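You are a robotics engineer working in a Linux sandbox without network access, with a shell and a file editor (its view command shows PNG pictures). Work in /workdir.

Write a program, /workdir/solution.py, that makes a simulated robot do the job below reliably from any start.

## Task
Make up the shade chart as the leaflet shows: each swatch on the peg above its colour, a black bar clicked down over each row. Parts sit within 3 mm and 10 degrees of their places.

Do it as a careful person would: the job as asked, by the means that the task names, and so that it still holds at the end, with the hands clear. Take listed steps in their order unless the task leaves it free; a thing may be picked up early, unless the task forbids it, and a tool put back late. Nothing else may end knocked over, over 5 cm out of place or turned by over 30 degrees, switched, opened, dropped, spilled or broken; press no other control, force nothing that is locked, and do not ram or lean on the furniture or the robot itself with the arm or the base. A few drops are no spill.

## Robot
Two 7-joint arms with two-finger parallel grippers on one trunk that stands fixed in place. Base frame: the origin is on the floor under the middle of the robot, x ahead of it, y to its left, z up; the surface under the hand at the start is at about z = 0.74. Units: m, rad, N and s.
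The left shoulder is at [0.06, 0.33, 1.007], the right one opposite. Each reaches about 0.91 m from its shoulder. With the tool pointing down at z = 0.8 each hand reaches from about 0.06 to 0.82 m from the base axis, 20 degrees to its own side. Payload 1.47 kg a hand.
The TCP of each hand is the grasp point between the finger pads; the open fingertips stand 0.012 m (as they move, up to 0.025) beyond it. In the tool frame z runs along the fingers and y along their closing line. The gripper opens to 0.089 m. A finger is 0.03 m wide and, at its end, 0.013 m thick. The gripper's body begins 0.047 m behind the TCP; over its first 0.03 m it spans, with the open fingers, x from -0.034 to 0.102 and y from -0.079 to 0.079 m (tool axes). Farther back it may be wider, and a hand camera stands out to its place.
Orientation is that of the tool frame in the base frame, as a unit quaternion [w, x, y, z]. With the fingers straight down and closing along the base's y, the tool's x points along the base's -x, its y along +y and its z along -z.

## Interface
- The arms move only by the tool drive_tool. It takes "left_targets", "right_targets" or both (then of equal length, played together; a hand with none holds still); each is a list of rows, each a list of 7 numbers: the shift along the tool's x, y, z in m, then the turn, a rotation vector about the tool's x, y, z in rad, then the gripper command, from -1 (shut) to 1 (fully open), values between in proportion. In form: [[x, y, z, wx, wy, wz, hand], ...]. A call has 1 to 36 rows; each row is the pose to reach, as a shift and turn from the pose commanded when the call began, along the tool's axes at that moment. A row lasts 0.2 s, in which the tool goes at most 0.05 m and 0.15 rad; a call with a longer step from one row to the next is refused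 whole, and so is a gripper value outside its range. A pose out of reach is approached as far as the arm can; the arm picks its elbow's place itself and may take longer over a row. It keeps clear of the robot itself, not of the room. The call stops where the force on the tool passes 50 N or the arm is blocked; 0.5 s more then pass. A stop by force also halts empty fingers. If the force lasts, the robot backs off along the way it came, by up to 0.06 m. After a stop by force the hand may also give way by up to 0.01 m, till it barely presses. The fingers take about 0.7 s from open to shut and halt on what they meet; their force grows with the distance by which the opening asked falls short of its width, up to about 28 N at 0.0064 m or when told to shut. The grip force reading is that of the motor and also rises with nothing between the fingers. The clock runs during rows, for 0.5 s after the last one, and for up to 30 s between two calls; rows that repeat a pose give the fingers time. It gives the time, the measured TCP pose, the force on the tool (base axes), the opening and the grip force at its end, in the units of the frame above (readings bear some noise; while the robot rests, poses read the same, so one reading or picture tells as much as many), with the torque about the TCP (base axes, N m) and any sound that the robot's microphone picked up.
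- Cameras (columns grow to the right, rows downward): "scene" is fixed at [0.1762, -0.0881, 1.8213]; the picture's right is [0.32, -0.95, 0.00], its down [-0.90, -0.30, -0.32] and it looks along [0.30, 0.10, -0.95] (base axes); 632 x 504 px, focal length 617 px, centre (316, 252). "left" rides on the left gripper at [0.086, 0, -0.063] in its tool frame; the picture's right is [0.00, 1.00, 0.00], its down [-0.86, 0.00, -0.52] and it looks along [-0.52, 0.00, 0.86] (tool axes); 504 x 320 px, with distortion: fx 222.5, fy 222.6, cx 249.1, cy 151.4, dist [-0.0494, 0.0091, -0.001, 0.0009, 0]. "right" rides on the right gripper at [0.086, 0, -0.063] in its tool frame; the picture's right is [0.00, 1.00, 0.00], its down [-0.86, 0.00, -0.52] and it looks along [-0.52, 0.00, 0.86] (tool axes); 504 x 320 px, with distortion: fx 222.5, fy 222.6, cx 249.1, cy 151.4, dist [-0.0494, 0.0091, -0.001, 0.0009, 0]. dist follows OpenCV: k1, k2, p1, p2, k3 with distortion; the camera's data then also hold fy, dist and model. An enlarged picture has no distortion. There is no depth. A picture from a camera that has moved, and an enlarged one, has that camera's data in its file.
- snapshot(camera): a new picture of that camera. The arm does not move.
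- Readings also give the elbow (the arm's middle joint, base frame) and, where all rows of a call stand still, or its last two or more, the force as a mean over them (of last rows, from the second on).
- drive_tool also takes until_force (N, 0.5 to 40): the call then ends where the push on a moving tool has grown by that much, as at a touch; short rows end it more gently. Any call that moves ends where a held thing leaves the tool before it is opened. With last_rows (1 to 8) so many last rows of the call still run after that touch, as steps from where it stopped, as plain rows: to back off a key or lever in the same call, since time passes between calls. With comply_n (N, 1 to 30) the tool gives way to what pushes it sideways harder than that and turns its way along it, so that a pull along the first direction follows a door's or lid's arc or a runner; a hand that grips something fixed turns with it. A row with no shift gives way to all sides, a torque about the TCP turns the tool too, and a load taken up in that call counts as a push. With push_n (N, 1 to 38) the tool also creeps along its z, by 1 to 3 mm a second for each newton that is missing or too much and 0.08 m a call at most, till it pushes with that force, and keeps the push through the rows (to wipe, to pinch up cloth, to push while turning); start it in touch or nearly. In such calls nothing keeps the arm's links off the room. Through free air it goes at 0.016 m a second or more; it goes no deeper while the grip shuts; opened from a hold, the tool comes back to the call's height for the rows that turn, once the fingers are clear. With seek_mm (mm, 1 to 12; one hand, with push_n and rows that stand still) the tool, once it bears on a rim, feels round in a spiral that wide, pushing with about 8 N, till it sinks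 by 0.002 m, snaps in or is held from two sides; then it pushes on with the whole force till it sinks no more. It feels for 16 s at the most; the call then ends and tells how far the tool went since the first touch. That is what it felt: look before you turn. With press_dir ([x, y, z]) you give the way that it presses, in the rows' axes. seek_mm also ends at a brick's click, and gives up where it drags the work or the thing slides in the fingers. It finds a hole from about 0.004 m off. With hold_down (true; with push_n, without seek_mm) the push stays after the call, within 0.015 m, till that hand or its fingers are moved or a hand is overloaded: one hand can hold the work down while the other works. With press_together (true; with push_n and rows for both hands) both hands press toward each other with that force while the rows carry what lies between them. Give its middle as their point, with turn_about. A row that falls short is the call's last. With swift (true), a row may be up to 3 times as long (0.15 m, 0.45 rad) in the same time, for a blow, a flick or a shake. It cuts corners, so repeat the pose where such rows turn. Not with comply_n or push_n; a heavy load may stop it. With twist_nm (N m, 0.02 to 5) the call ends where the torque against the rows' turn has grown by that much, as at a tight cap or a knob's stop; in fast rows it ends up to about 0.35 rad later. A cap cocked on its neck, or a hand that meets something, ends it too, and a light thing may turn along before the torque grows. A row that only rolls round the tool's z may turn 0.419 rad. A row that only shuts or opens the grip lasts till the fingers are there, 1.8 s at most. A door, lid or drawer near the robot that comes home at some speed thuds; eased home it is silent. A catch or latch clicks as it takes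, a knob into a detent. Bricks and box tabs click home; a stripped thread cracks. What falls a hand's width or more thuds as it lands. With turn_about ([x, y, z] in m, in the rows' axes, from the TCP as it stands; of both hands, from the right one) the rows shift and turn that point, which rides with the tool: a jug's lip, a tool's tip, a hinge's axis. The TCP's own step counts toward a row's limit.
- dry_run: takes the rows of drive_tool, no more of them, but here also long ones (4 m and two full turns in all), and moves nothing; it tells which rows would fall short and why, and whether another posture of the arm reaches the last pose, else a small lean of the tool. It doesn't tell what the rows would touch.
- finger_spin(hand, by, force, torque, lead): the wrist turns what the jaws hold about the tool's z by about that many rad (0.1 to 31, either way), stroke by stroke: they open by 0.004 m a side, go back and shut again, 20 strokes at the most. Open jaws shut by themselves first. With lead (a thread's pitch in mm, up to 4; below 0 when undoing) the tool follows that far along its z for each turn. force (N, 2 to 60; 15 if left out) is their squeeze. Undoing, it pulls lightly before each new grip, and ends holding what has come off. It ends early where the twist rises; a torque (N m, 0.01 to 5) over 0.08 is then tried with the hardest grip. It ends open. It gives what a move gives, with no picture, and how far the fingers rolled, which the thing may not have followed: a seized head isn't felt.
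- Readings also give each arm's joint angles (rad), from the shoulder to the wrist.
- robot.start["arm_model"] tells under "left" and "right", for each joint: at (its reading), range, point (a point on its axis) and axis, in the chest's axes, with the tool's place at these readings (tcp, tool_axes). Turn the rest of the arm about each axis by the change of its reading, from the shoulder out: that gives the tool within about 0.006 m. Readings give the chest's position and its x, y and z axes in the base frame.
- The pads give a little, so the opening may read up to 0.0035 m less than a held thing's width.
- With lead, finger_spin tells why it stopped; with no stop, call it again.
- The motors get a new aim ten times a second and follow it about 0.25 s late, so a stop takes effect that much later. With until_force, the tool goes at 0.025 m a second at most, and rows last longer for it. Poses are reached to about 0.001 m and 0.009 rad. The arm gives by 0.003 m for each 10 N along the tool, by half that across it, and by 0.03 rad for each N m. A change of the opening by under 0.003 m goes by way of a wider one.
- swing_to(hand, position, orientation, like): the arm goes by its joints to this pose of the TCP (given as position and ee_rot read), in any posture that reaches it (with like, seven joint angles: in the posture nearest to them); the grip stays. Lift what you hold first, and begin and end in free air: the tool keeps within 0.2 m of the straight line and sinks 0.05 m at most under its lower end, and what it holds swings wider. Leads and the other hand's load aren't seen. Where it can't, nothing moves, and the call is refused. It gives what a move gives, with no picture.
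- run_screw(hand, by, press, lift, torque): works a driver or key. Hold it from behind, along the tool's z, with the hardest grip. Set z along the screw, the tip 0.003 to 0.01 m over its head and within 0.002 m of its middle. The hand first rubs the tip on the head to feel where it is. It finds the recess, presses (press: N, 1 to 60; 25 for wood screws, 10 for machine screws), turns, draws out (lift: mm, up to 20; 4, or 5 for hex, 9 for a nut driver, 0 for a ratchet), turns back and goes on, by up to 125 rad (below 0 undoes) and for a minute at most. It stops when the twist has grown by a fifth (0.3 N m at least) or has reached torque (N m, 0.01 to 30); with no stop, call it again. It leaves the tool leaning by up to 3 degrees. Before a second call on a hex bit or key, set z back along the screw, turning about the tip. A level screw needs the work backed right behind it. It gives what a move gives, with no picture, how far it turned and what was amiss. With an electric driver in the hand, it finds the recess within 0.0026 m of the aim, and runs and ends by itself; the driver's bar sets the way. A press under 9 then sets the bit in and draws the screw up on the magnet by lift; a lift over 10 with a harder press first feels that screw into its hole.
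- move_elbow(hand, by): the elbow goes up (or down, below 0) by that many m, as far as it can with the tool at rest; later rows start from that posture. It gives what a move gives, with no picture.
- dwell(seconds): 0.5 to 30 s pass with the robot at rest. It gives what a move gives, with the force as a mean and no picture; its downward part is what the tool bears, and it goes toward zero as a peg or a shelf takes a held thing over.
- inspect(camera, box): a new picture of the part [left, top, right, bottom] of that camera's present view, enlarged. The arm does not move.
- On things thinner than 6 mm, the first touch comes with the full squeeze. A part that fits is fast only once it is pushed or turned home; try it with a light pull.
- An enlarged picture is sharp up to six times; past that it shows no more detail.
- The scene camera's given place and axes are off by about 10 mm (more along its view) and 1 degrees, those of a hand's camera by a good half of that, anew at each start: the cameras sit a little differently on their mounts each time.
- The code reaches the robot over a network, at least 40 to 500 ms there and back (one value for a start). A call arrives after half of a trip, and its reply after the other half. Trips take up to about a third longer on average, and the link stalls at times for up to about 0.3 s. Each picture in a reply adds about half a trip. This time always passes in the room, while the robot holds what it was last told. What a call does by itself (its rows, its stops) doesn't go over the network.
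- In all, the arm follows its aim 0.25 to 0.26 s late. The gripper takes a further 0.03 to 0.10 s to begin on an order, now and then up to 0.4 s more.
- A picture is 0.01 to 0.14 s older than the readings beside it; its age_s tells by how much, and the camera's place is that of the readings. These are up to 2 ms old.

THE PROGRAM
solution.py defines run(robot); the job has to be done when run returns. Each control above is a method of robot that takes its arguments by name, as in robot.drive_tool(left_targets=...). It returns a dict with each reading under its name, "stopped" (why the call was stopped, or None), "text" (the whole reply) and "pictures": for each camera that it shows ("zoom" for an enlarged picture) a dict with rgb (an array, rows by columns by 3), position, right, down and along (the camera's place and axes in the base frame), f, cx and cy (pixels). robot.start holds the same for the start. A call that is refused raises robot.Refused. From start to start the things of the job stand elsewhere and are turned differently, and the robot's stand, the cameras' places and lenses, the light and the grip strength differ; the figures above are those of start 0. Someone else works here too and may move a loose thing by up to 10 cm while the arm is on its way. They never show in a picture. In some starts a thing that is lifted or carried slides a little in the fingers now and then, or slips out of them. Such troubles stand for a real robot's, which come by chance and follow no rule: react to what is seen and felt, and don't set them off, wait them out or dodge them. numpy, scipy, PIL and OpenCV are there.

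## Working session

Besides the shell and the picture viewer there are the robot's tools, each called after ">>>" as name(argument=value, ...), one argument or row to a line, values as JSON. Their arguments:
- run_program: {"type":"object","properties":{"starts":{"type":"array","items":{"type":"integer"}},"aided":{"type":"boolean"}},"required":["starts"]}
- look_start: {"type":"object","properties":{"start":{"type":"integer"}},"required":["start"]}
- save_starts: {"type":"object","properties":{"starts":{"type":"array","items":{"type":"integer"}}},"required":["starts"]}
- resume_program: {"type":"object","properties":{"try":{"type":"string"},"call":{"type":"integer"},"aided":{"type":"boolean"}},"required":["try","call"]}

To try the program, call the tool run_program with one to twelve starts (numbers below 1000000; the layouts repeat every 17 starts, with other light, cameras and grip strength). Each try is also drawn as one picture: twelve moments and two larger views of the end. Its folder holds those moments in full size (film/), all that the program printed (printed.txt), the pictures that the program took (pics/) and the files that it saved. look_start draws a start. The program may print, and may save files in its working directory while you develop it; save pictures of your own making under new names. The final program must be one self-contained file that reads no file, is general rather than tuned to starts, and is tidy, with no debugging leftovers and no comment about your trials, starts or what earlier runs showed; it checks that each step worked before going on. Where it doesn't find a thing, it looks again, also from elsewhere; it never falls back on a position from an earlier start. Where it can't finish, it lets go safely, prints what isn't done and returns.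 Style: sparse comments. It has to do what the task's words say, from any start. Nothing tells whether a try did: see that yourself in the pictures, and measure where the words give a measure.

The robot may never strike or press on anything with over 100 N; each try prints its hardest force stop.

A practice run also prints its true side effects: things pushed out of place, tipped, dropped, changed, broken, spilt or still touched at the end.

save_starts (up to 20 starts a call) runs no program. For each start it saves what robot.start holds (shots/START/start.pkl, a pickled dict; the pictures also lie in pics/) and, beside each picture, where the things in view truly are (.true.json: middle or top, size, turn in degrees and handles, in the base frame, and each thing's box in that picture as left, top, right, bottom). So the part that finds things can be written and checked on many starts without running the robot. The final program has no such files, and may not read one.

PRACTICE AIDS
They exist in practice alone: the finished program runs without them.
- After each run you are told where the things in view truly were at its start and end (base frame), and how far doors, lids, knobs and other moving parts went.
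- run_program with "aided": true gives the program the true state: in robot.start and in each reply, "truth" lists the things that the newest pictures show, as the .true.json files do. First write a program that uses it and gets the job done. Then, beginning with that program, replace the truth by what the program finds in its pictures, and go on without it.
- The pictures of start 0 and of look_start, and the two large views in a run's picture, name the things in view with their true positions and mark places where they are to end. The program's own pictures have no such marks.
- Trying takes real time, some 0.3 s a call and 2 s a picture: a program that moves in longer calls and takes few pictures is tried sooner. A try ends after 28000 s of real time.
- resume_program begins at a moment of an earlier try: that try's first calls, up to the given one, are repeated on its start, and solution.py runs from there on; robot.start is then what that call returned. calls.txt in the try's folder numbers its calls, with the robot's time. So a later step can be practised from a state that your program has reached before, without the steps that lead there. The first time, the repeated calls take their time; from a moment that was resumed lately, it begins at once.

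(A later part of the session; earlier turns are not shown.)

```bash
cd /workdir; ls . src dev runs; wc -l src/*.py; cat src/p0_head.py src/p1_picture.py src/p2_board.py src/p3_fit.py
```

```text
.:
__pycache__
dev
pics
runs
shots
solution.py
src
start0
view

dev:
base.py
build.sh
colours.pkl
e1.py
e2.py
e3.py
e4.py
e5.py
e6.py
harness.py
kin.py
load.py
m1.py
m2.py
m3.py
m4.py
m5.py
m6.py
m7.py
mont.py
ortho.py
rooms.pkl
t1.py
t10.py
t11.py
t2.py
t3.py
t4.py
t5.py
t6.py
t7.py
t8.py
t9.py
truth.py

runs:
002_start1
003_start0
004_start0
005_start0
006_start0
007_start0
008_start0
009_start1
009_start10
009_start13
009_start14
009_start16
009_start3
009_start5
009_start7
009_start8
009_start9

src:
p0_head.py
p1_picture.py
p2_board.py
p3_fit.py
p4_room.py
p5_parts.py
p5z_grips.py
p6_body.py
p7_plan.py
p8_arm.py
p9_job.py
   88 src/p0_head.py
   79 src/p1_picture.py
   38 src/p2_board.py
  125 src/p3_fit.py
   29 src/p4_room.py
  119 src/p5_parts.py
   55 src/p5z_grips.py
  100 src/p6_body.py
   69 src/p7_plan.py
  145 src/p8_arm.py
   60 src/p9_job.py
  907 total
"""Make up the shade chart: swatches onto their pegs row by row, then a bar clicked down over each row."""
import contextlib
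import itertools

import cv2
import numpy as np
from scipy.ndimage import gaussian_filter1d
from scipy.optimize import linear_sum_assignment
from scipy.spatial import ConvexHull
from scipy.spatial.distance import cdist
from scipy.spatial.transform import Rotation

# Board frame: origin in the middle of the sheet, x up the page, y to its left.
ROWS = (0.104, 0.018, -0.068)
COLUMNS = (0.069, 0.023, -0.023, -0.069)
PEGS = np.array([(x, y, 0.0) for x in ROWS for y in COLUMNS])
DOTS = PEGS - (0.035, 0, 0)
LABELS = np.vstack([PEGS - (0.064, 0, 0), [(0.130, y, 0) for y in (0.055, 0.0, -0.055)]])
DOT = (0.0167, 0.0107)
SHEET = (0.145, 0.120)
BOARD = (0.149, 0.124, 0.014)
PEG_TOP, POST_Y, POST_SHOULDER, POST_TOP = 0.010, 0.106, 0.012, 0.0235
# Swatch frame: origin under the middle of the tab, the tuft along -x. Bar frame: under its middle, x along it.
TAB = (0.010, 0.008, 0.012)
SLOT = (0.005, 0.0025)
TUFT = ((-0.010, -0.022, -0.038, -0.050, -0.056), (0.0065, 0.0105, 0.0132, 0.0098, 0.0045),
        (0.0048, 0.0046, 0.0042, 0.003, 0.002))
BAR = (0.115, 0.007, 0.009)
HOLE = 0.0035
# Leaflet frame: origin in the middle of its foot, x to its back.
LEAFLET_WIDTH, LEAFLET_LENGTH, LEAFLET_LEAN = 0.42, 0.297, np.radians(60)
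TABLE, WALL_GAP = 0.74, 0.025
# Tool frame.
FULL_OPEN, TIP, PAD, FINGER, FINGER_LINK = 0.089, 0.025, 0.015, 0.011, 0.055
CAMERA, CAMERA_TILT = np.array([0.086, 0, -0.063]), 0.544
TOOL_DOWN = np.diag([-1.0, 1.0, -1.0, 1.0])
NO_LOAD = np.zeros((0, 4))
ANY, LIGHTER, DARKER = (0, 0, 0), (1 / 3,) * 3, (-1 / 3,) * 3

inv = np.linalg.inv
norm = np.linalg.norm


class Trouble(Exception):
    """A step did not work out; the caller may try it another way."""


class NoWay(Trouble):
    """The arm cannot get to where it is wanted."""


class Lost(Trouble):
    """A part is not where it was thought to be."""


def pose(x=0.0, y=0.0, z=0.0, yaw=0.0, pitch=0.0, roll=0.0):
    x, y, z, yaw, pitch, roll = np.broadcast_arrays(x, y, z, yaw, pitch, roll)
    T = np.zeros(x.shape + (4, 4))
    angles = np.stack([yaw, pitch, roll], -1).reshape(-1, 3)
    T[..., :3, :3] = Rotation.from_euler('ZYX', angles).as_matrix().reshape(x.shape + (3, 3))
    T[..., :, 3] = np.stack([x, y, z, np.ones(x.shape)], -1)
    return T


def apply(T, points):
    points = np.asarray(points, float)
    if points.ndim == 1:
        return T[..., :3, :3] @ points + T[..., :3, 3]
    return points @ np.swapaxes(T[..., :3, :3], -1, -2) + T[..., None, :3, 3]


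def raised(T, height):
    return pose(z=height) @ T


def heading(T):
    return np.arctan2(T[..., 1, 0], T[..., 0, 0])


def difference(A, B):
    """Distance and angle between two poses."""
    return norm(A[:3, 3] - B[:3, 3]), Rotation.from_matrix(A[:3, :3].T @ B[:3, :3]).magnitude()


def grid(*axes):
    return np.array(list(itertools.product(*axes)), float)


class Picture:
    """A picture with its camera; mount is the camera's shift and turn from its nominal place."""

    def __init__(self, data, mount=(0,) * 6):
        self.data = data
        self.log = np.log(data['rgb'].astype(np.float32) + 8)
        self.remount(mount)

    def remount(self, mount):
        axes = np.array([self.data[k] for k in ('right', 'down', 'along')]).T
        self.origin = self.data['position'] + axes @ mount[:3]
        self.axes = axes @ Rotation.from_rotvec(mount[3:]).as_matrix()
        return self

    def project(self, points):
        d, c = (points - self.origin) @ self.axes, self.data
        depth = np.maximum(d[..., 2], 1e-3)
        x, y = np.clip(d[..., 0] / depth, -1.6, 1.6), np.clip(d[..., 1] / depth, -1.6, 1.6)
        if c.get('dist') is not None:
            k1, k2, p1, p2, k3 = c['dist']
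            r = x * x + y * y
            x, y = x * k + 2 * p1 * x * y + p2 * (r + 2 * x * x), y * k + p1 * (r + 2 * y * y) + 2 * p2 * x * y
        return np.stack([x * c['f'] + c['cx'] - 0.5, y * c.get('fy', c['f']) + c['cy'] - 0.5], -1)

    def sample(self, points):
        """Log colours at points in the room; NaN outside the picture."""
        uv = self.project(points).astype(np.float32)
        flat = uv.reshape(-1, uv.shape[-2], 2)
        colours = cv2.remap(self.log, flat, None, cv2.INTER_LINEAR, borderValue=(np.nan,) * 3)
        return colours.reshape(uv.shape[:-1] + (3,))

    def plan(self, frame, half_x, half_y, step):
        """The frame's xy plane seen from above, its x along the columns and its y along the rows."""
        nx, ny = round(half_x / step), round(half_y / step)
        x, y = np.meshgrid(np.arange(-nx, nx + 1) * step, np.arange(-ny, ny + 1) * step)
        return self.sample(apply(frame, np.stack([x, y, 0 * x], -1)))

    def pixel(self, point):
        """The size of a pixel at a point."""
        return max((point - self.origin) @ self.axes[:, 2], 0.01) / self.data['f']


def blur(image, sigma):
    """Gaussian blur that ignores NaN."""
    seen = np.isfinite(image).astype(np.float32)
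    total = cv2.GaussianBlur(np.nan_to_num(image).astype(np.float32), (0, 0), sigma)
    return total / np.maximum(cv2.GaussianBlur(seen, (0, 0), sigma), 1e-3)


def turned(template, angle):
    middle = (template.shape[1] - 1) / 2, (template.shape[0] - 1) / 2
    return cv2.warpAffine(template, cv2.getRotationMatrix2D(middle, -np.degrees(angle), 1), template.shape[1::-1])


def correlate(image, template):
    return cv2.filter2D(image, -1, template, borderType=cv2.BORDER_CONSTANT)


def best_turn(respond, angles):
    """For each pixel the best response over the angles, and that angle."""
    best = respond(angles[0])
    which = np.full(best.shape, angles[0])
    for angle in angles[1:]:
        response = respond(angle)
        which[response > best] = angle
        best = np.maximum(best, response)
    return best, which


def peaks(score, radius, least):
    top = (score >= cv2.dilate(score, np.ones((2 * radius + 1,) * 2))) & (score > least)
    return sorted(zip(*np.nonzero(top)), key=lambda at: -score[at])


def at_pixel(frame, shape, step, row, column, yaw):
    return frame @ pose((column - shape[1] // 2) * step, (row - shape[0] // 2) * step, 0, yaw)


def board_print(step, half_x, half_y):
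    """How dark the board is from above: rim, dots, pegs and lettering."""
    nx, ny = round(half_x / step), round(half_y / step)
    x, y = np.meshgrid(np.arange(-nx, nx + 1) * step, np.arange(-ny, ny + 1) * step)
    dark = np.where((abs(x) > SHEET[0]) | (abs(y) > SHEET[1]), 0.3, 0.0)
    dark[(dark > 0) & (abs(x) < BOARD[0] + 0.001) & (abs(y) < BOARD[1] + 0.001)] = 1
    for dot, peg in zip(DOTS, PEGS):
        radius = np.hypot((x - dot[0]) / DOT[0], (y - dot[1]) / DOT[1])
        dark += np.clip((1 - radius) * 0.013 / step + 0.5, 0, 1)
        dark += (abs(x - peg[0]) < 0.006) & (abs(y - peg[1]) < 0.004)
    for label in LABELS:
        dark += 0.3 * ((abs(x - label[0]) < 0.004) & (abs(y - label[1]) < 0.02))
    return dark.astype(np.float32)


def find_board(picture, near, reach, turn):
    """The best match for the board within a reach and a turn of a pose, and its score."""
    step = 0.003
    frame = pose(*near[:3, 3])
    dark = -picture.plan(frame, reach + 0.15, reach + 0.15, step).min(-1)
    relief = np.nan_to_num(np.tanh((dark - blur(dark, 4)) / 0.3))
    model = board_print(step, 0.21, 0.21)
    model = blur(model, 0.8) - blur(model, 4)
    best, yaw = best_turn(lambda a: correlate(relief, turned(model, a)), heading(near) + np.arange(-turn, turn, 0.05))
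    at = np.unravel_index(best.argmax(), best.shape)
    return at_pixel(frame, best.shape, step, *at, yaw[at]), best[at] / abs(model).sum()


def board_model(placed=()):
    """The board's edges: the sheet, and at each peg either the dot or the slot of the swatch that covers it."""
    parts = [edge(rectangle(*SHEET, 0), 0.005, LIGHTER)]
    for k in range(len(PEGS)):
        parts.append(edge(PEGS[k] + rectangle(*SLOT, TAB[2]), 0.005, DARKER) if k in placed
                     else edge(ring(DOTS[k], *DOT, 20), 0.005, DARKER))
    shape = np.vstack(parts)
    return lambda eye: shape


def edge(corners, spacing, tint=ANY, weight=1.0, normal=(0, 0, 1)):
    """Samples along a polyline that runs anticlockwise round a face: place, outward direction, tint and weight.

    The tint is the direction in colour in which the face differs from what is beside it.
    """
    rows = []
    for a, b in itertools.pairwise(np.array(corners, float)):
        out = np.cross(b - a, normal)
        n = max(1, round(norm(out) / spacing))
        rows += [[*(a + (b - a) * (k + 0.5) / n), *out / norm(out), *tint, weight * norm(out) / n] for k in range(n)]
    return np.array(rows)


def rectangle(half_x, half_y, z):
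    return [(half_x, -half_y, z), (half_x, half_y, z), (-half_x, half_y, z), (-half_x, -half_y, z), (half_x, -half_y, z)]


def ring(middle, half_x, half_y, corners):
    turn = np.linspace(0, 2 * np.pi, corners + 1)
    return np.c_[half_x * np.cos(turn), half_y * np.sin(turn), 0 * turn] + middle


def silhouette(points, eye, spacing, tint=ANY, weight=1.0):
    """Samples along the outline of a convex body as seen from eye."""
    view = eye - points.mean(0)
    view /= norm(view)
    right = np.cross((0.6, 0.8, 0), view)
    rays = points - eye
    hull = ConvexHull(np.c_[rays @ right, rays @ np.cross(view, right)] / -(rays @ view)[:, None]).vertices
    return edge(points[[*hull, hull[0]]], spacing, tint, weight, view)


def contrast(step, shape):
    tint = shape[:, 6:9]
    return np.where(tint.any(1), (step * tint).sum(-1), norm(step, axis=-1) / 1.7)


def edge_score(picture, shape, poses, gap=0.0):
    """For each pose, how clearly the picture shows the shape's edges there (up to 1)."""
    across = shape[:, 3:6] * max(gap, 1.1 * picture.pixel(np.reshape(poses, (-1, 4, 4))[0, :3, 3]))
    step = picture.sample(apply(poses, shape[:, :3] - across)) - picture.sample(apply(poses, shape[:, :3] + across))
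    strength = np.nan_to_num(contrast(step, shape))
    return strength / (abs(strength) + 0.15) @ shape[:, 9] / shape[:, 9].sum()


def search(pictures, model, place, spread, gap, rounds=6, samples=200):
    """The arguments of place(), within about spread of zero, that lay the model best on the pictures' edges."""
    random = np.random.default_rng(0)
    spread = np.array(spread, float)
    best, scatter = np.zeros(len(spread)), np.diag(spread ** 2)
    for k in range(rounds):
        trials = np.vstack([best, random.multivariate_normal(best, scatter, samples * (1 if k else 4))])
        poses = place(*trials.T)
        score = np.mean([edge_score(p, model(apply(inv(poses[0]), p.origin)), poses, gap * 0.7 ** k) for p in pictures], 0)
        top = trials[np.argsort(0.002 * ((trials / spread) ** 2).sum(1) - score)[:samples // 12]]
        best = top[0]
        scatter = (top - best).T @ (top - best) / len(top) + np.diag((0.15 * 0.7 ** k * spread) ** 2)
    return best, score.max()


class Sighting:
    """The pixels at which a picture shows the edges of a model that lies near a pose."""

    def __init__(self, picture, model, T, reach):
        shape = model(apply(inv(T), picture.origin))
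        offsets = np.linspace(-1.5, 1.5, 37)[:, None, None] * max(reach, 3 * picture.pixel(T[:3, 3]))
        points = apply(T, shape[:, :3] + offsets * shape[:, 3:6])
        colours = picture.sample(points)
        seen = np.isfinite(colours).all((0, 2))
        self.picture, self.expected = picture, shape[seen, 9].sum()
        self.coverage = self.expected / shape[:, 9].sum()
        colours = np.exp(np.nan_to_num(colours))
        slope = contrast(-gaussian_filter1d(colours / colours.mean(0), 2.5, axis=0, order=1), shape)
        best = 6 + slope[6:-6].argmax(0)
        index = np.arange(len(shape))
        before, peak, after = (slope[best + k, index] for k in (-1, 0, 1))
        found = seen & (peak > 0.006) & (peak > before) & (peak > after)
        shift = (before - after)[found] / (2 * (before - 2 * peak + after)[found])
        near, far = (picture.project(points[best + k, index])[found] for k in (0, 1))
        self.pixels = near + shift[:, None] * (far - near)
        self.points = shape[found, :3]
        along = picture.project(apply(T, self.points + 1e-4 * np.cross(shape[found, 3:6], apply(inv(T), picture.origin) - self.points)))
        along -= picture.project(apply(T, self.points))
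        self.normals = along[:, ::-1] * (1, -1) / norm(along, axis=1)[:, None]
        self.weights = shape[found, 9]

    def misses(self, T):
        """How far the model at a pose is from each edge, in units of the blur and the model's own error."""
        unit = 0.35 + 0.00015 / self.picture.pixel(T[:3, 3])
        return ((self.picture.project(apply(T, self.points)) - self.pixels) * self.normals).sum(1) / unit

    def agreement(self, T):
        return self.weights @ (abs(self.misses(T)) < 2) / max(self.expected, 1e-6)


def adjust(misses, x, spread, softness=(4, 2, 1, 1, 1)):
    """Robust least squares, with a pull toward zero."""
    spread = np.array(spread, float)
    for scale in softness:
        miss = misses(x)
        slopes = np.array([(misses(x + 0.01 * step) - miss) / 0.01 for step in np.diag(spread)])
        weighted = slopes / (1 + (miss / scale) ** 2)
        x = x - spread * np.linalg.solve(weighted @ slopes.T + 2 * np.eye(len(x)), weighted @ miss + 2 * x / spread)
    return x


def fit(pictures, model, place, spread, gap):
    """The pose, of those that place() gives, at which the pictures show the model, and the share of its edges found."""
    x, _ = search(pictures, model, place, spread, gap)
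    for reach in (0.0012, 0.0006):
        sightings = [Sighting(picture, model, place(*x), reach) for picture in pictures]
        x = adjust(lambda x: np.concatenate([s.misses(place(*x)) for s in sightings]), x, spread)
    T = place(*x)
    return T, sum(s.agreement(T) * s.coverage for s in sightings) / max(sum(s.coverage for s in sightings), 0.3)


def lying(T):
    """The poses of a thing that is shifted and turned on its level."""
    return lambda x, y, yaw: T @ pose(x, y, 0, yaw)


def loose(T):
    return lambda *shift: T @ pose(*shift)
```

```bash
cd /workdir; cat src/p4_room.py src/p5_parts.py src/p5z_grips.py
```

```text
def find_leaflet(pictures, board, table):
    """The leaflet stands somewhere beyond the board and is brighter than what is round it."""
    top = LEAFLET_LENGTH * np.array([np.cos(LEAFLET_LEAN), 0, np.sin(LEAFLET_LEAN)])
    side = np.array([0, LEAFLET_WIDTH / 2, 0])
    face = (-np.sin(LEAFLET_LEAN), 0, np.cos(LEAFLET_LEAN))
    shape = edge([side, -side, top - side, top + side, side], 0.025, (0.5, 0.3, 0.2), normal=face)
    trials = grid(np.arange(0.14, 0.40, 0.012), np.arange(-0.3, 0.3, 0.02), np.arange(-0.45, 0.46, 0.06))
    trials[:, :2] += board[:2, 3]
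    score = sum(edge_score(p, shape, pose(*trials.T[:2], table, trials[:, 2]), 0.012) for p in pictures)
    found = []
    for x, y, yaw in trials[np.argsort(-score)[:6]]:
        place = lying(pose(x, y, table, yaw))
        shift, quality = search(pictures, lambda eye: shape, place, (0.01, 0.02, 0.04), 0.012, rounds=3, samples=120)
        found.append((place(*shift), quality))
    return max(found, key=lambda f: f[1])


def find_wall(pictures, board, table):
    """The y of the wall beside the table: there the colour changes sharply along a straight line."""
    xs, ys = board[0, 3] + np.arange(-0.15, 0.3, 0.015), np.arange(0.40, 0.80, 0.002)
    points = grid(xs, ys, [table]).reshape(len(xs), len(ys), 3)
    steps = []
    for picture in pictures:
        colour = picture.sample(points)
        steps.append(colour[:, :-6, 0] - colour[:, 6:, 0])
    strength = np.nan_to_num(np.tanh(np.vstack(steps) / 0.3)).mean(0)
    return ys[3 + strength.argmax()] + WALL_GAP, strength.max()


def box(half_x, half_y, height):
    return grid((-half_x, half_x), (-half_y, half_y), (0, height))


TUFT_POINTS = np.array([(x, width * np.cos(a), depth * (1 + np.sin(a)))
                        for x, width, depth in zip(*TUFT) for a in np.linspace(0, 2 * np.pi, 12, endpoint=False)])
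TAB_TOP = np.vstack([edge(rectangle(*TAB), 0.002), edge(rectangle(*SLOT, TAB[2]), 0.0013, ANY, 1.5)])


def swatch_model(eye):
    tuft = silhouette(TUFT_POINTS, eye, 0.003, ANY, 0.6)
    return np.vstack([TAB_TOP, tuft[tuft[:, 0] < -0.016]])


def swatch_guesses(picture, centre, half):
    """Poses near a point at which the picture shows a dark slot in a tab with something like a tuft beside it."""
    step = 0.0013
    frame = pose(*centre)
    tops = picture.plan(raised(frame, TAB[2]), half, half, step).mean(-1)
    tops = np.nan_to_num(tops - np.nanmedian(tops))
    colours = picture.plan(raised(frame, 0.005), half, half, step)
    ground = cv2.medianBlur(np.uint8(40 * np.nan_to_num(colours, nan=np.nanmedian(colours))), 51) / 40
    grain = np.sqrt(blur(((colours - blur(colours, 1)) ** 2).mean(-1), 1.5))
    odd = np.nan_to_num(np.tanh(norm(colours - ground, axis=-1) / 0.6 + grain / 0.15)).astype(np.float32)

    x, y = np.meshgrid(*[np.arange(-50, 51) * step] * 2)
    along, across = abs(y) < SLOT[1] - step / 2, abs(x) < SLOT[0] - step / 2
    slot = along & across
    tab = (abs(x) < TAB[0] - step / 2) & (abs(y) < TAB[1] - step / 2)
    sides = [tab & side for side in (along & (x > SLOT[0]), along & (x < -SLOT[0]), across & (y > SLOT[1]), across & (y < -SLOT[1]))]
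    sides = [np.float32(side / side.sum() - slot / slot.sum())[39:-39, 39:-39] for side in sides]
    tuft = (np.interp(-x, -np.array(TUFT[0]), TUFT[1], right=-1) > abs(y)) & (x < -0.015)
    around = (cv2.dilate(np.uint8(tuft), np.ones((11, 11))) > 0) & ~tuft & (x < -0.02)
    tuft = np.float32(tuft / tuft.sum() - 0.5 * around / around.sum())

    def respond(angle):
        framed = np.min([correlate(tops, turned(side, angle)) for side in sides], 0)
        return np.clip(framed, 0, 0.7) * correlate(odd, turned(tuft, angle))

    best, yaw = best_turn(respond, np.radians(np.arange(0, 360, 15.0)))
    return [at_pixel(frame, best.shape, step, *at, yaw[at]) for at in peaks(best, 8, 0.12)[:30]]


def tuft_colour(picture, T):
    """The tuft's colour against the white of its tab."""
    tuft = picture.sample(apply(T, grid(np.linspace(-0.044, -0.02, 12), np.linspace(-0.005, 0.005, 9), [0.008])))
    tab = picture.sample(apply(T, grid(np.linspace(-0.008, 0.008, 9), (-0.006, -0.0045, 0.0045, 0.006), [TAB[2]])))
    return np.median(tuft, 0) - np.median(tab, 0)


def dot_colours(pictures, board):
    """Each dot's colour against the white of the sheet."""
    inside = DOTS[:, None] + grid((-0.007, 0, 0.007), (-0.004, 0, 0.004), [0])
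    beside = DOTS[:, None] + grid((-0.008, 0, 0.008), (-0.017, 0.017), [0])
    return np.nanmedian([np.median(p.sample(apply(board, inside)), 1) - np.median(p.sample(apply(board, beside)), 1) for p in pictures], 0)


def find_swatches(picture, centre, half, possible):
    """Pose, colour and quality of the swatches that lie wholly in the picture, at places that are possible."""
    found = []
    for guess in swatch_guesses(picture, centre, half):
        if possible(guess) and not any(overlap(guess, T) for T, _, quality in found if quality > 0.8):
            T, quality = fit([picture], swatch_model, lying(guess), (0.0015, 0.0015, 0.1), 0.0015)
            colour = tuft_colour(picture, T)
            if quality > 0.7 and np.isfinite(colour).all():
                found.append((T, colour, quality))
    return found


def overlap(A, B):
    spine = grid((0, -0.012, -0.024, -0.036, -0.046), [0], [0])
    return cdist(apply(A, spine), apply(B, spine)).min() < 0.011


HOLES = np.vstack([edge(ring((x, 0, BAR[2]), HOLE, HOLE, 12), 0.002, DARKER, 2) for x in (-POST_Y, POST_Y)])


def bar_model(eye):
    outline = silhouette(box(*BAR), eye, 0.002, DARKER)
    top = edge(rectangle(*BAR), 0.002, DARKER, 0.5)
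    shape = np.vstack([outline, top[cdist(top[:, :3], outline[:, :3]).min(1) > 0.003]])
    return np.vstack([shape[(abs(shape[:, 0]) > BAR[0] - 1e-4) | (np.arange(len(shape)) % 3 == 0)], HOLES])


def tilting(T):
    return lambda x, y, z, yaw, pitch: T @ pose(x, y, z, yaw, pitch)


def bar_guesses(picture, centre, half):
    """Poses near a point at which the picture shows a dark stripe of a bar's size."""
    step = 0.003
    frame = raised(pose(*centre), 0.006)
    light = picture.plan(raised(frame, BAR[2] / 2), half, half, step).max(-1)
    valley = cv2.morphologyEx(np.nan_to_num(light), cv2.MORPH_BLACKHAT, np.ones((11, 11)))
    dark = np.where(np.isfinite(light), np.tanh(valley / 0.4), 0).astype(np.float32)
    x, y = np.meshgrid(*[np.arange(-46, 47) * step] * 2)
    bar = (abs(x) < BAR[0]) & (abs(y) < BAR[1])
    beside = (abs(x) < BAR[0]) & (abs(y) > 0.011) & (abs(y) < 0.019)
    beyond = (abs(x) > BAR[0] + 0.002) & (abs(x) < BAR[0] + 0.015) & (abs(y) < BAR[1])
    model = np.float32(bar / bar.sum() - 0.8 * beside / beside.sum() - 0.2 * beyond / beyond.sum())
    best, yaw = best_turn(lambda a: correlate(dark, turned(model, a)), np.radians(np.arange(0, 180, 2.0)))
    return [at_pixel(frame, best.shape, step, *at, yaw[at]) for at in peaks(best, 5, 0.35)[:6]]


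def find_bars(pictures, centre, half, possible):
    """Pose and quality of the bars near a point, the clearest first."""
    found = []
    for guess in (g for picture in pictures for g in bar_guesses(picture, centre, half)):
        if possible(guess) and not any(in_line(guess, T) for T, quality in found if quality > 0.8):
            found.append(fit(pictures, bar_model, tilting(guess), (0.006, 0.003, 0.006, 0.015, 0.04), 0.004))
    found = sorted((f for f in found if f[1] > 0.3), key=lambda f: -f[1])
    return [f for k, f in enumerate(found) if not any(in_line(f[0], T) for T, _ in found[:k])]


def in_line(A, B):
    x, y, _ = apply(inv(A), B[:3, 3])
    return abs(x) < 0.15 and abs(y) < 0.012 and abs(A[:3, 0] @ B[:3, 0]) > 0.99


SWATCH_POINTS = np.vstack([TUFT_POINTS, box(*TAB), edge(rectangle(*TAB), 0.005)[:, :3]])
BAR_POINTS = edge(rectangle(*BAR), 0.008)[:, :3]
BOARD_POINTS = np.vstack([edge(rectangle(*BOARD[:2], 0), 0.008)[:, :3], PEGS + (0, 0, PEG_TOP),
                          grid(ROWS, (-POST_Y, POST_Y), (POST_SHOULDER, POST_TOP))])
SWATCH_BULK = np.array([(0, 0, 0.008, 0.008), (-0.045, 0, 0.008, 0.01)])
BAR_BULK = grid(np.linspace(-0.11, 0.11, 5), [0], [0.007], [0.008])


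def hand_poses(x, y, yaw, lean, clearance, width=0.0):
    """Tool poses that bring the fingertips to a place, so high over its level; leaning puts the camera on top."""
    tip = TIP - FINGER_LINK + np.sqrt(FINGER_LINK ** 2 - np.maximum(width / 2 - 0.009, 0) ** 2)
    ahead = -tip * np.sin(lean) + PAD * np.clip(lean / 0.7, -1, 1) * np.cos(lean)
    height = clearance + tip * np.cos(lean) + PAD * abs(np.sin(lean))
    return pose(x, y, height, yaw) @ pose(-ahead, pitch=lean) @ TOOL_DOWN


class Grips:
    """Ways to take hold of a thing: the tool's poses in its frame, the widths gripped, and what speaks against each."""

    def __init__(self, poses, widths, penalties, exact):
        self.poses, self.widths, self.penalties, self.exact = poses, widths + 0 * penalties, penalties, exact

    @classmethod
    def on_tab(cls):
        yaw, lean = grid((0, np.pi), (-0.3, -0.15, 0, 0.2, 0.4, 0.6, 0.8, 0.95)).T
        return cls(hand_poses(0, 0, yaw, lean, 0.002), 2 * TAB[1], 0.8 * abs(lean) + 0.05 * yaw, True)

    @classmethod
    def anyhow(cls):
        """Grips that are good enough to shift a swatch."""
        x, yaw, lean = grid((0, -0.034), np.radians(np.arange(0, 360, 15)), (-0.25, 0, 0.35, 0.7, 0.95)).T
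        points = apply(inv(pose(x, yaw=yaw)), SWATCH_POINTS)
        across = np.where(abs(points[..., 0]) < PAD, points[..., 1], np.nan)
        low, high = np.nanmin(across, 1), np.nanmax(across, 1)
        poses = pose(x, yaw=yaw) @ hand_poses(0, (low + high) / 2, 0, lean, 0.001, high - low)
        return cls(poses, high - low, 0.5 * abs(lean) + 1.5 * abs(np.sin(yaw)) - 15 * x, False)

    @classmethod
    def on_bar(cls):
        """Off its middle, so that the hand's camera sees one of the holes."""
        yaw, lean = grid((0, np.pi), (-0.2, 0, 0.25, 0.5)).T
        return cls(pose(yaw=yaw) @ hand_poses(-0.04, 0, 0, lean, 0.0015), 2 * BAR[1], abs(lean), True)

    def crowding(self, T, obstacles):
        """How much other things are in the way of the fingers."""
        x, y, z = np.moveaxis(apply(inv(T @ self.poses), obstacles), -1, 0)
        reach = self.widths[:, None] / 2 + FINGER + 0.004
        return 300 * np.maximum(0.005 - np.max([abs(x) - PAD, abs(y) - reach, z - TIP], 0).min(1), 0)


def approach(T):
    """For tool poses at the work: the pose from which the hand comes down, and the pose itself."""
    return np.stack([raised(T @ pose(z=-0.035), 0.035), T], -3)
```

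```bash
cd /workdir; cat src/p6_body.py src/p7_plan.py src/p8_arm.py
```

```text
def revolve(axis, angles):
    K, a = np.cross(np.eye(3), axis), angles[:, None, None]
    return np.eye(3) + np.sin(a) * K + (1 - np.cos(a)) * (K @ K)


class Linkage:
    """The kinematics and the bulk of one arm, for many postures at once."""

    # Spheres in the tool frame: x, y, z, radius.
    HAND = np.array([(x, y, z, 0.022) for x in (-0.014, 0.014) for y in (-0.058, 0, 0.058) for z in (-0.067, -0.11)]
                    + [(0.086, 0, -0.065, 0.024), (0.05, 0, -0.075, 0.025), (0, 0, -0.15, 0.048),
                       (0, 0.02, -0.025, 0.022), (0, -0.02, -0.025, 0.022)])
    TIPS = np.array([(x, y, 0.019, 0.006) for x in (-0.011, 0.011) for y in (-0.018, 0.018)])

    def __init__(self, start, side):
        model = start['arm_model'][side]
        self.outward = 1 if side == 'left' else -1
        self.at, limits = np.array(model['at']), np.array(model['range'])
        self.points = np.array(model['point']) + start['chest position']
        self.axes = np.array(model['axis']) / norm(model['axis'], axis=1)[:, None]
        self.tool = pose(*(np.array(model['tcp']) + start['chest position']))
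        self.tool[:3, :3] = Rotation.from_matrix(np.transpose(model['tool_axes'])).as_matrix()
        self.shoulder = self.points[0]
        self.low = np.maximum(limits[:, 0] + 0.12, (-9, -9, -9, 0.62, -9, 0.33, -9))
        self.high = np.minimum(limits[:, 1] - 0.12, (9, 9, 9, 2.85, 9, 2.1, 9))

    def forward(self, q):
        T = np.tile(np.eye(4), (len(q), 1, 1))
        points, axes = [], []
        for i in range(7):
            points.append(apply(T, self.points[i]))
            axes.append(T[:, :3, :3] @ self.axes[i])
            T[:, :3, :3] = T[:, :3, :3] @ revolve(self.axes[i], q[:, i] - self.at[i])
            T[:, :3, 3] = points[-1] - T[:, :3, :3] @ self.points[i]
        return T @ self.tool, np.stack(points, 1), np.stack(axes, 1)

    def guess(self, targets, swivel):
        reach = apply(targets, (0, 0, -0.247)) - self.shoulder
        q = np.tile([0, 0.5, 0, 1.6, 0, 1.0, 0], (len(targets), 1))
        q[:, 2] = 2 * swivel * self.axes[0, 2]
        q[:, 0] = np.arctan2(reach[:, 1], reach[:, 0]) * self.axes[0, 2] - q[:, 2]
        tool, _, axes = self.forward(q)
        D = inv(tool) @ targets
        q[:, 6] = np.arctan2(D[:, 1, 0] - D[:, 0, 1], D[:, 0, 0] + D[:, 1, 1]) * (axes[:, 6] * tool[:, :3, 2]).sum(1)
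        return q

    def solve(self, targets, swivel, q=None):
        """Postures that reach the targets with the elbow swivelled to the right by so much, and which of them do."""
        q = self.guess(targets, swivel) if q is None else q.copy()
        todo = np.arange(len(q))
        for _ in range(20):
            tool, points, axes = self.forward(q[todo])
            turn = Rotation.from_matrix(targets[todo, :3, :3] @ np.swapaxes(tool[:, :3, :3], 1, 2)).as_rotvec()
            error = np.c_[targets[todo, :3, 3] - tool[:, :3, 3], 0.3 * turn, 0.3 * (swivel[todo] - axes[:, 3, 2])]
            sway = np.cross(axes, axes[:, 3:4])[..., 2:] * (np.arange(7) < 3)[:, None]
            J = np.concatenate([np.cross(axes, tool[:, None, :3, 3] - points), 0.3 * axes, 0.3 * sway], 2)
            step = np.linalg.solve(J @ np.swapaxes(J, 1, 2) + 2e-5 * np.eye(7), J @ error[..., None])[..., 0]
            q[todo] += step / np.maximum(1, abs(step).max(1, keepdims=True) / 0.5)
            q[:, [3, 5]] = np.maximum(q[:, [3, 5]], self.low[[3, 5]] + 1e-3)
            todo = todo[norm(error, axis=1) > 3e-4]
            if not len(todo):
                break
        twisted = np.cos(q[:, 2]) < 0
        q[twisted, :3] = q[twisted, :3] * (1, -1, 1) + (np.pi, 0, np.pi)
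        q = (q + np.pi) % (2 * np.pi) - np.pi
        good = ((q > self.low) & (q < self.high)).all(1)
        good[todo] = False
        return q, good

    def spheres(self, q):
        """The tool's poses, and middles and radii of spheres that cover column, upper arm, forearm and hand."""
        tool, points, axes = self.forward(q)
        shoulder, elbow, wrist, out = points[:, 1], points[:, 3], points[:, 5], self.outward * axes
        links = [shoulder - (0, 0, 0.16), shoulder - (0, 0, 0.08), shoulder, (shoulder + points[:, 2]) / 2, points[:, 2],
                 elbow + 0.085 * out[:, 3], elbow + 0.02 * out[:, 3], 0.65 * elbow + 0.35 * wrist,
                 0.3 * elbow + 0.7 * wrist + 0.06 * out[:, 5], wrist + 0.072 * out[:, 5], wrist, points[:, 6]]
        middles = np.concatenate([np.stack(links, 1), apply(tool, self.HAND[:, :3])], 1)
        return tool, middles, np.r_[np.full(len(links), 0.05), self.HAND[:, 3]]


class Room:
    """What the arms have to keep clear of."""

    def __init__(self, table, wall, board, leaflet):
        self.table, self.wall, self.board, self.leaflet = table, wall, board, leaflet

    def upright_gaps(self, middles, radii):
        x, y, z = np.moveaxis(apply(inv(self.leaflet), middles), -1, 0)
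        sine, cosine = np.sin(LEAFLET_LEAN), np.cos(LEAFLET_LEAN)
        leaflet = np.max([z * cosine - x * sine, abs(y) - LEAFLET_WIDTH / 2, z - LEAFLET_LENGTH * sine], 0)
        behind = self.leaflet[0, 3] + 0.22 - middles[..., 0]
        return (np.stack([self.wall - middles[..., 1], leaflet, behind], 1) - radii).min(-1)

    def height(self, middles, radii):
        """Above the table, or above the posts where the board is."""
        x, y, _ = np.moveaxis(apply(inv(self.board), middles), -1, 0)
        outside = np.maximum(abs(x) - BOARD[0], abs(y) - BOARD[1]) - radii
        return (middles[..., 2] - radii - self.table - np.clip(BOARD[2] + PEG_TOP - outside, 0, BOARD[2] + PEG_TOP)).min(-1)


class Planner:
    """Finds postures for one arm and ways between them."""

    SWIVELS = (0.3, 0.1, 0.55)
    MARGINS = np.array([0.012, 0.02, 0.02, 0.04, 0.04, 0.008, 0.03])

    def __init__(self, start, side, room):
        self.linkage, self.room = Linkage(start, side), room
        self.q = np.array(start[side + '_joint angles'])
        self.other = None

    def gaps(self, q, load):
        """Room to spare toward wall, leaflet, back wall, the arm itself and the other, under the hand and under its load."""
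        tool, middles, radii = self.linkage.spheres(q)
        _, others, other_radii = self.other.linkage.spheres(self.other.q[None])
        apart = (cdist(middles.reshape(-1, 3), others[0]) - other_radii).min(1).reshape(len(q), -1) - radii
        folded = norm(middles[:, 9:, None] - middles[:, None, :4], axis=-1).min(2) - radii[9:] - radii[0]
        load = np.vstack([Linkage.TIPS, load])
        ends = apply(tool, load[:, :3])
        upright = self.room.upright_gaps(np.concatenate([middles, ends], 1), np.r_[radii, load[:, 3]])
        return tool, np.c_[upright, folded.min(1), apart.min(1), self.room.height(middles, radii), self.room.height(ends, load[:, 3])] - self.MARGINS

    def postures(self, chains, load=NO_LOAD, alone=False):
        """For each chain of tool poses the best posture at its first pose, and its cost (infinite if there is none)."""
        swivel = np.repeat(self.SWIVELS, len(chains))
        chains = np.concatenate([chains] * len(self.SWIVELS))
        first, good = self.linkage.solve(chains[:, 0], swivel)
        cost = np.where(good, 0.3 * abs(swivel - self.SWIVELS[0]), np.inf)
        for k in range(chains.shape[1]):
            live = np.flatnonzero(np.isfinite(cost))
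            if not len(live):
                break
            q, good = self.linkage.solve(chains[live, k], swivel[live], first[live])
            gaps = self.gaps(q, load)[1]
            upright = gaps[:, :4 if alone else 5].min(1)
            good &= (upright > 0) & (gaps[:, 5] > 0) & (abs(q - first[live])[:, 4:].max(1) < 1)
            strain = 15 * np.maximum(0.03 - upright, 0) + np.maximum(0.55 - q[:, 5], 0) + np.maximum(0.9 - q[:, 3], 0)
            cost[live] += np.where(good, strain / chains.shape[1], np.inf)
        cost = cost.reshape(len(self.SWIVELS), -1)
        return first.reshape(*cost.shape, 7)[cost.argmin(0), np.arange(cost.shape[1])], cost.min(0)

    def swings(self, starts, ends, load, least):
        """The lengths of straight swings in joint space; infinite where one is not clear or strays."""
        along = np.linspace(0, 1, 20)[:, None]
        tool, gaps = self.gaps((starts[:, None] + along * (ends - starts)[:, None]).reshape(-1, 7), load)
        path = tool[:, :3, 3].reshape(len(starts), -1, 3)
        stray = norm(path - path[:, :1] - along * (path[:, -1:] - path[:, :1]), axis=-1).max(1)
        sink = path[:, [0, -1], 2].min(1) - path[..., 2].min(1)
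        clear = (gaps >= least).reshape(len(starts), -1).all(1) & (stray < 0.15) & (sink < 0.035)
        return np.where(clear, norm(np.diff(path, axis=1) * (1, 1, 2), axis=-1).sum(1) + 0.05 * norm(ends - starts, axis=1), np.inf)

    def route(self, start, goal, load):
        """The postures to swing through on the way to the goal, or None."""
        least = np.minimum(self.gaps(np.array([start, goal]), load)[1].min(0) - 0.004, 0)
        if np.isfinite(self.swings(start[None], goal[None], load, least)[0]):
            return [goal]
        random = np.random.default_rng(0)
        for spread in (0.08, 0.2, 0.4):
            share = np.repeat(random.uniform(0, 1, (150, 2)), (6, 1), axis=1)
            vias = start + share * (goal - start) + random.normal(0, spread, (150, 7))
            vias = np.clip(vias, self.linkage.low, self.linkage.high)
            vias = vias[(self.gaps(vias, load)[1] > 0.005).all(1)]
            if len(vias):
                length = sum(self.swings(vias, np.tile(end, (len(vias), 1)), load, least) for end in (start, goal))
                if np.isfinite(length.min()):
                    return [vias[length.argmin()], goal]
        return None


def twist(T):
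    return np.r_[T[:3, 3], Rotation.from_matrix(T[:3, :3]).as_rotvec()]


class Arm(Planner):
    """One arm with its hand and camera."""

    def __init__(self, robot, side, room):
        super().__init__(robot.start, side, room)
        self.robot, self.side = robot, side
        self.read(robot.start)
        self.lens, self.lens_tool, self.aim = Picture(robot.start['pictures'][side]), self.T, self.T
        self.mount, self.width, self.parked = np.zeros(6), FULL_OPEN, False
        self.held, self.bulk, self.heard = None, NO_LOAD, ''

    @property
    def load(self):
        return NO_LOAD if self.held is None else np.c_[apply(self.held, self.bulk[:, :3]), self.bulk[:, 3]]

    def read(self, reply):
        w, *xyz = reply[self.side + '_ee_rot']
        self.T = pose(*reply[self.side + '_position'])
        self.T[:3, :3] = Rotation.from_quat([*xyz, w]).as_matrix()
        self.q = np.array(reply[self.side + '_joint angles'])
        self.opening, self.force = reply[self.side + '_opening'], np.array(reply[self.side + '_contact_force'])

    def command(self, control, target, **arguments):
        """Send a move; tell whether something stopped it."""
        try:
            reply = control(**arguments)
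        except self.robot.Refused as refusal:
            raise NoWay(f'the {self.side} arm was refused a move: {refusal}') from refusal
        self.read(reply)
        self.aim, self.parked = self.T if reply['stopped'] else target, False
        self.heard += ''.join(line for line in reply['text'].splitlines() if line.startswith('heard'))
        if self.held is not None and self.opening < 0.006:
            self.held = None
            raise Lost('it slipped out of the fingers')
        return bool(reply['stopped'])

    def slide(self, target, **options):
        """A straight move of the tool; it makes up for most of the last move's error."""
        row = twist(inv(self.T) @ target) - 0.3 * twist(inv(self.T) @ self.aim)
        n = int(min(36, 1 + max(norm(row[:3]) / 0.025, norm(row[3:]) / 0.12)))
        rows = [[*(row * k / n).tolist(), 2 * self.width / FULL_OPEN - 1] for k in range(1, n + 1)]
        return self.command(self.robot.drive_tool, target, **{self.side + '_targets': rows}, **options)

    def grip(self, width):
        self.width = min(float(width), FULL_OPEN)
        self.command(self.robot.drive_tool, self.aim, **{self.side + '_targets': [[0.0] * 6 + [2 * self.width / FULL_OPEN - 1]]})

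    def descend(self, target, heights, force):
        """Step down toward a pose until the hand meets that force; tell how far above the pose it then is."""
        for height in heights:
            if self.slide(raised(target, height), until_force=force) or self.force[2] > force:
                break
        return self.T[2, 3] - target[2, 3]

    def rise(self):
        """Straight up, and back along the fingers, until the hand is over everything on the table."""
        if self.gaps(self.q[None], self.load)[1][0, -1] < 0.01:
            start = self.T
            self.slide(raised(start, 0.02))
            self.slide(approach(start)[0])

    def release(self, play):
        width, self.held = self.opening + play, None
        self.grip(width)
        self.rise()

    def swing(self, q):
        target = self.linkage.forward(q[None])[0][0]
        *xyz, w = Rotation.from_matrix(target[:3, :3]).as_quat().tolist()
        if self.command(self.robot.swing_to, target, hand=self.side, position=target[:3, 3].tolist(),
                        orientation=[w, *xyz], like=q.tolist()):
            raise Trouble(f'the {self.side} arm was stopped on its way')

    def travel(self, goal):
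        """Swing to a posture, if need be by way of one high over the table."""
        way = self.route(self.q, goal, self.load)
        if way is None:
            middle = self.room.board[:3, 3] + (-0.05, 0.15 * self.linkage.outward, 0)
            stops, cost = self.postures(self.lookouts(middle, 0.28)[0][:, None], self.load)
            for k in np.argsort(cost + abs(stops - (self.q + goal) / 2).max(1))[:4]:
                legs = self.route(self.q, stops[k], self.load), self.route(stops[k], goal, self.load)
                if np.isfinite(cost[k]) and all(legs):
                    way = legs[0] + legs[1]
                    break
            else:
                raise NoWay(f'the {self.side} arm finds no way')
        for q in way:
            self.swing(q)

    def go(self, chains, penalty=0.0):
        """Go to the first pose of the best of these chains of poses, and tell which that is."""
        self.rise()
        q, cost = self.postures(chains, self.load)
        cost += penalty + 0.06 * abs(q - self.q).max(1)
        for k in np.argsort(cost)[:min(5, np.isfinite(cost).sum())]:
            with contextlib.suppress(NoWay):
                self.travel(q[k])
                return k
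        raise NoWay(f'the {self.side} arm cannot get there')

    def park(self):
        if not self.parked:
            yaws = np.linspace(-np.pi, np.pi, 12, endpoint=False)
            x, y = (0.33, 0.30) if self.side == 'left' else (0.36, -0.46)
            self.go((pose(x, y, self.room.table + 0.24, yaws) @ TOOL_DOWN)[:, None])
            self.parked = True

    def lookouts(self, point, distance):
        """Tool poses from which the camera faces a point, and how slanted each view is."""
        yaw, lean, aside = grid(np.linspace(-np.pi, np.pi, 12, endpoint=False), (-0.2, 0.1, 0.4, 0.7), (0.1, 0.3)).T
        T = pose(*point, yaw, lean) @ TOOL_DOWN
        sight = np.stack([-np.sin(CAMERA_TILT - aside), 0 * yaw, np.cos(CAMERA_TILT - aside)], -1)
        return T @ pose(*(-distance * sight - CAMERA).T), abs(CAMERA_TILT - aside - lean)

    def look(self, points=None):
        """A picture from the hand's camera, enlarged to these points of the room if any are given."""
        if points is None:
            return Picture(self.robot.snapshot(camera=self.side)['pictures'][self.side], self.mount)
        pixels = self.lens.remount(self.mount).project(apply(self.lens_tool @ inv(self.T), points))
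        size = np.array(self.lens.log.shape[1::-1])
        half = size / 2 * np.clip((np.ptp(pixels, axis=0) / size).max(), 0.2, 1)
        middle = np.clip((pixels.min(0) + pixels.max(0)) / 2, half, size - half)
        window = np.r_[middle - half, middle + half].round().astype(int).tolist()
        return Picture(self.robot.inspect(camera=self.side, box=window)['pictures']['zoom'], self.mount)

    def views(self, point, distances, half=None):
        """Pictures of a place: the first from straight above, the others from directions as different as can be."""
        self.other.park()
        if self.held is None and self.width < FULL_OPEN:
            self.rise()
            self.grip(FULL_OPEN)
        pictures, taken = [], []
        for distance in distances:
            poses, slant = self.lookouts(point, distance)
            places, axes = apply(poses, CAMERA) - point, poses[:, :3, :3].reshape(-1, 9)
            traits = np.c_[2 * places / distance, axes]
            taken.append(traits[self.go(poses[:, None], -cdist(traits, taken).min(1) if taken else slant)])
            pictures.append(self.look(None if half is None else point + grid((-half, half), (-half, half), [0])))
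        return pictures
```

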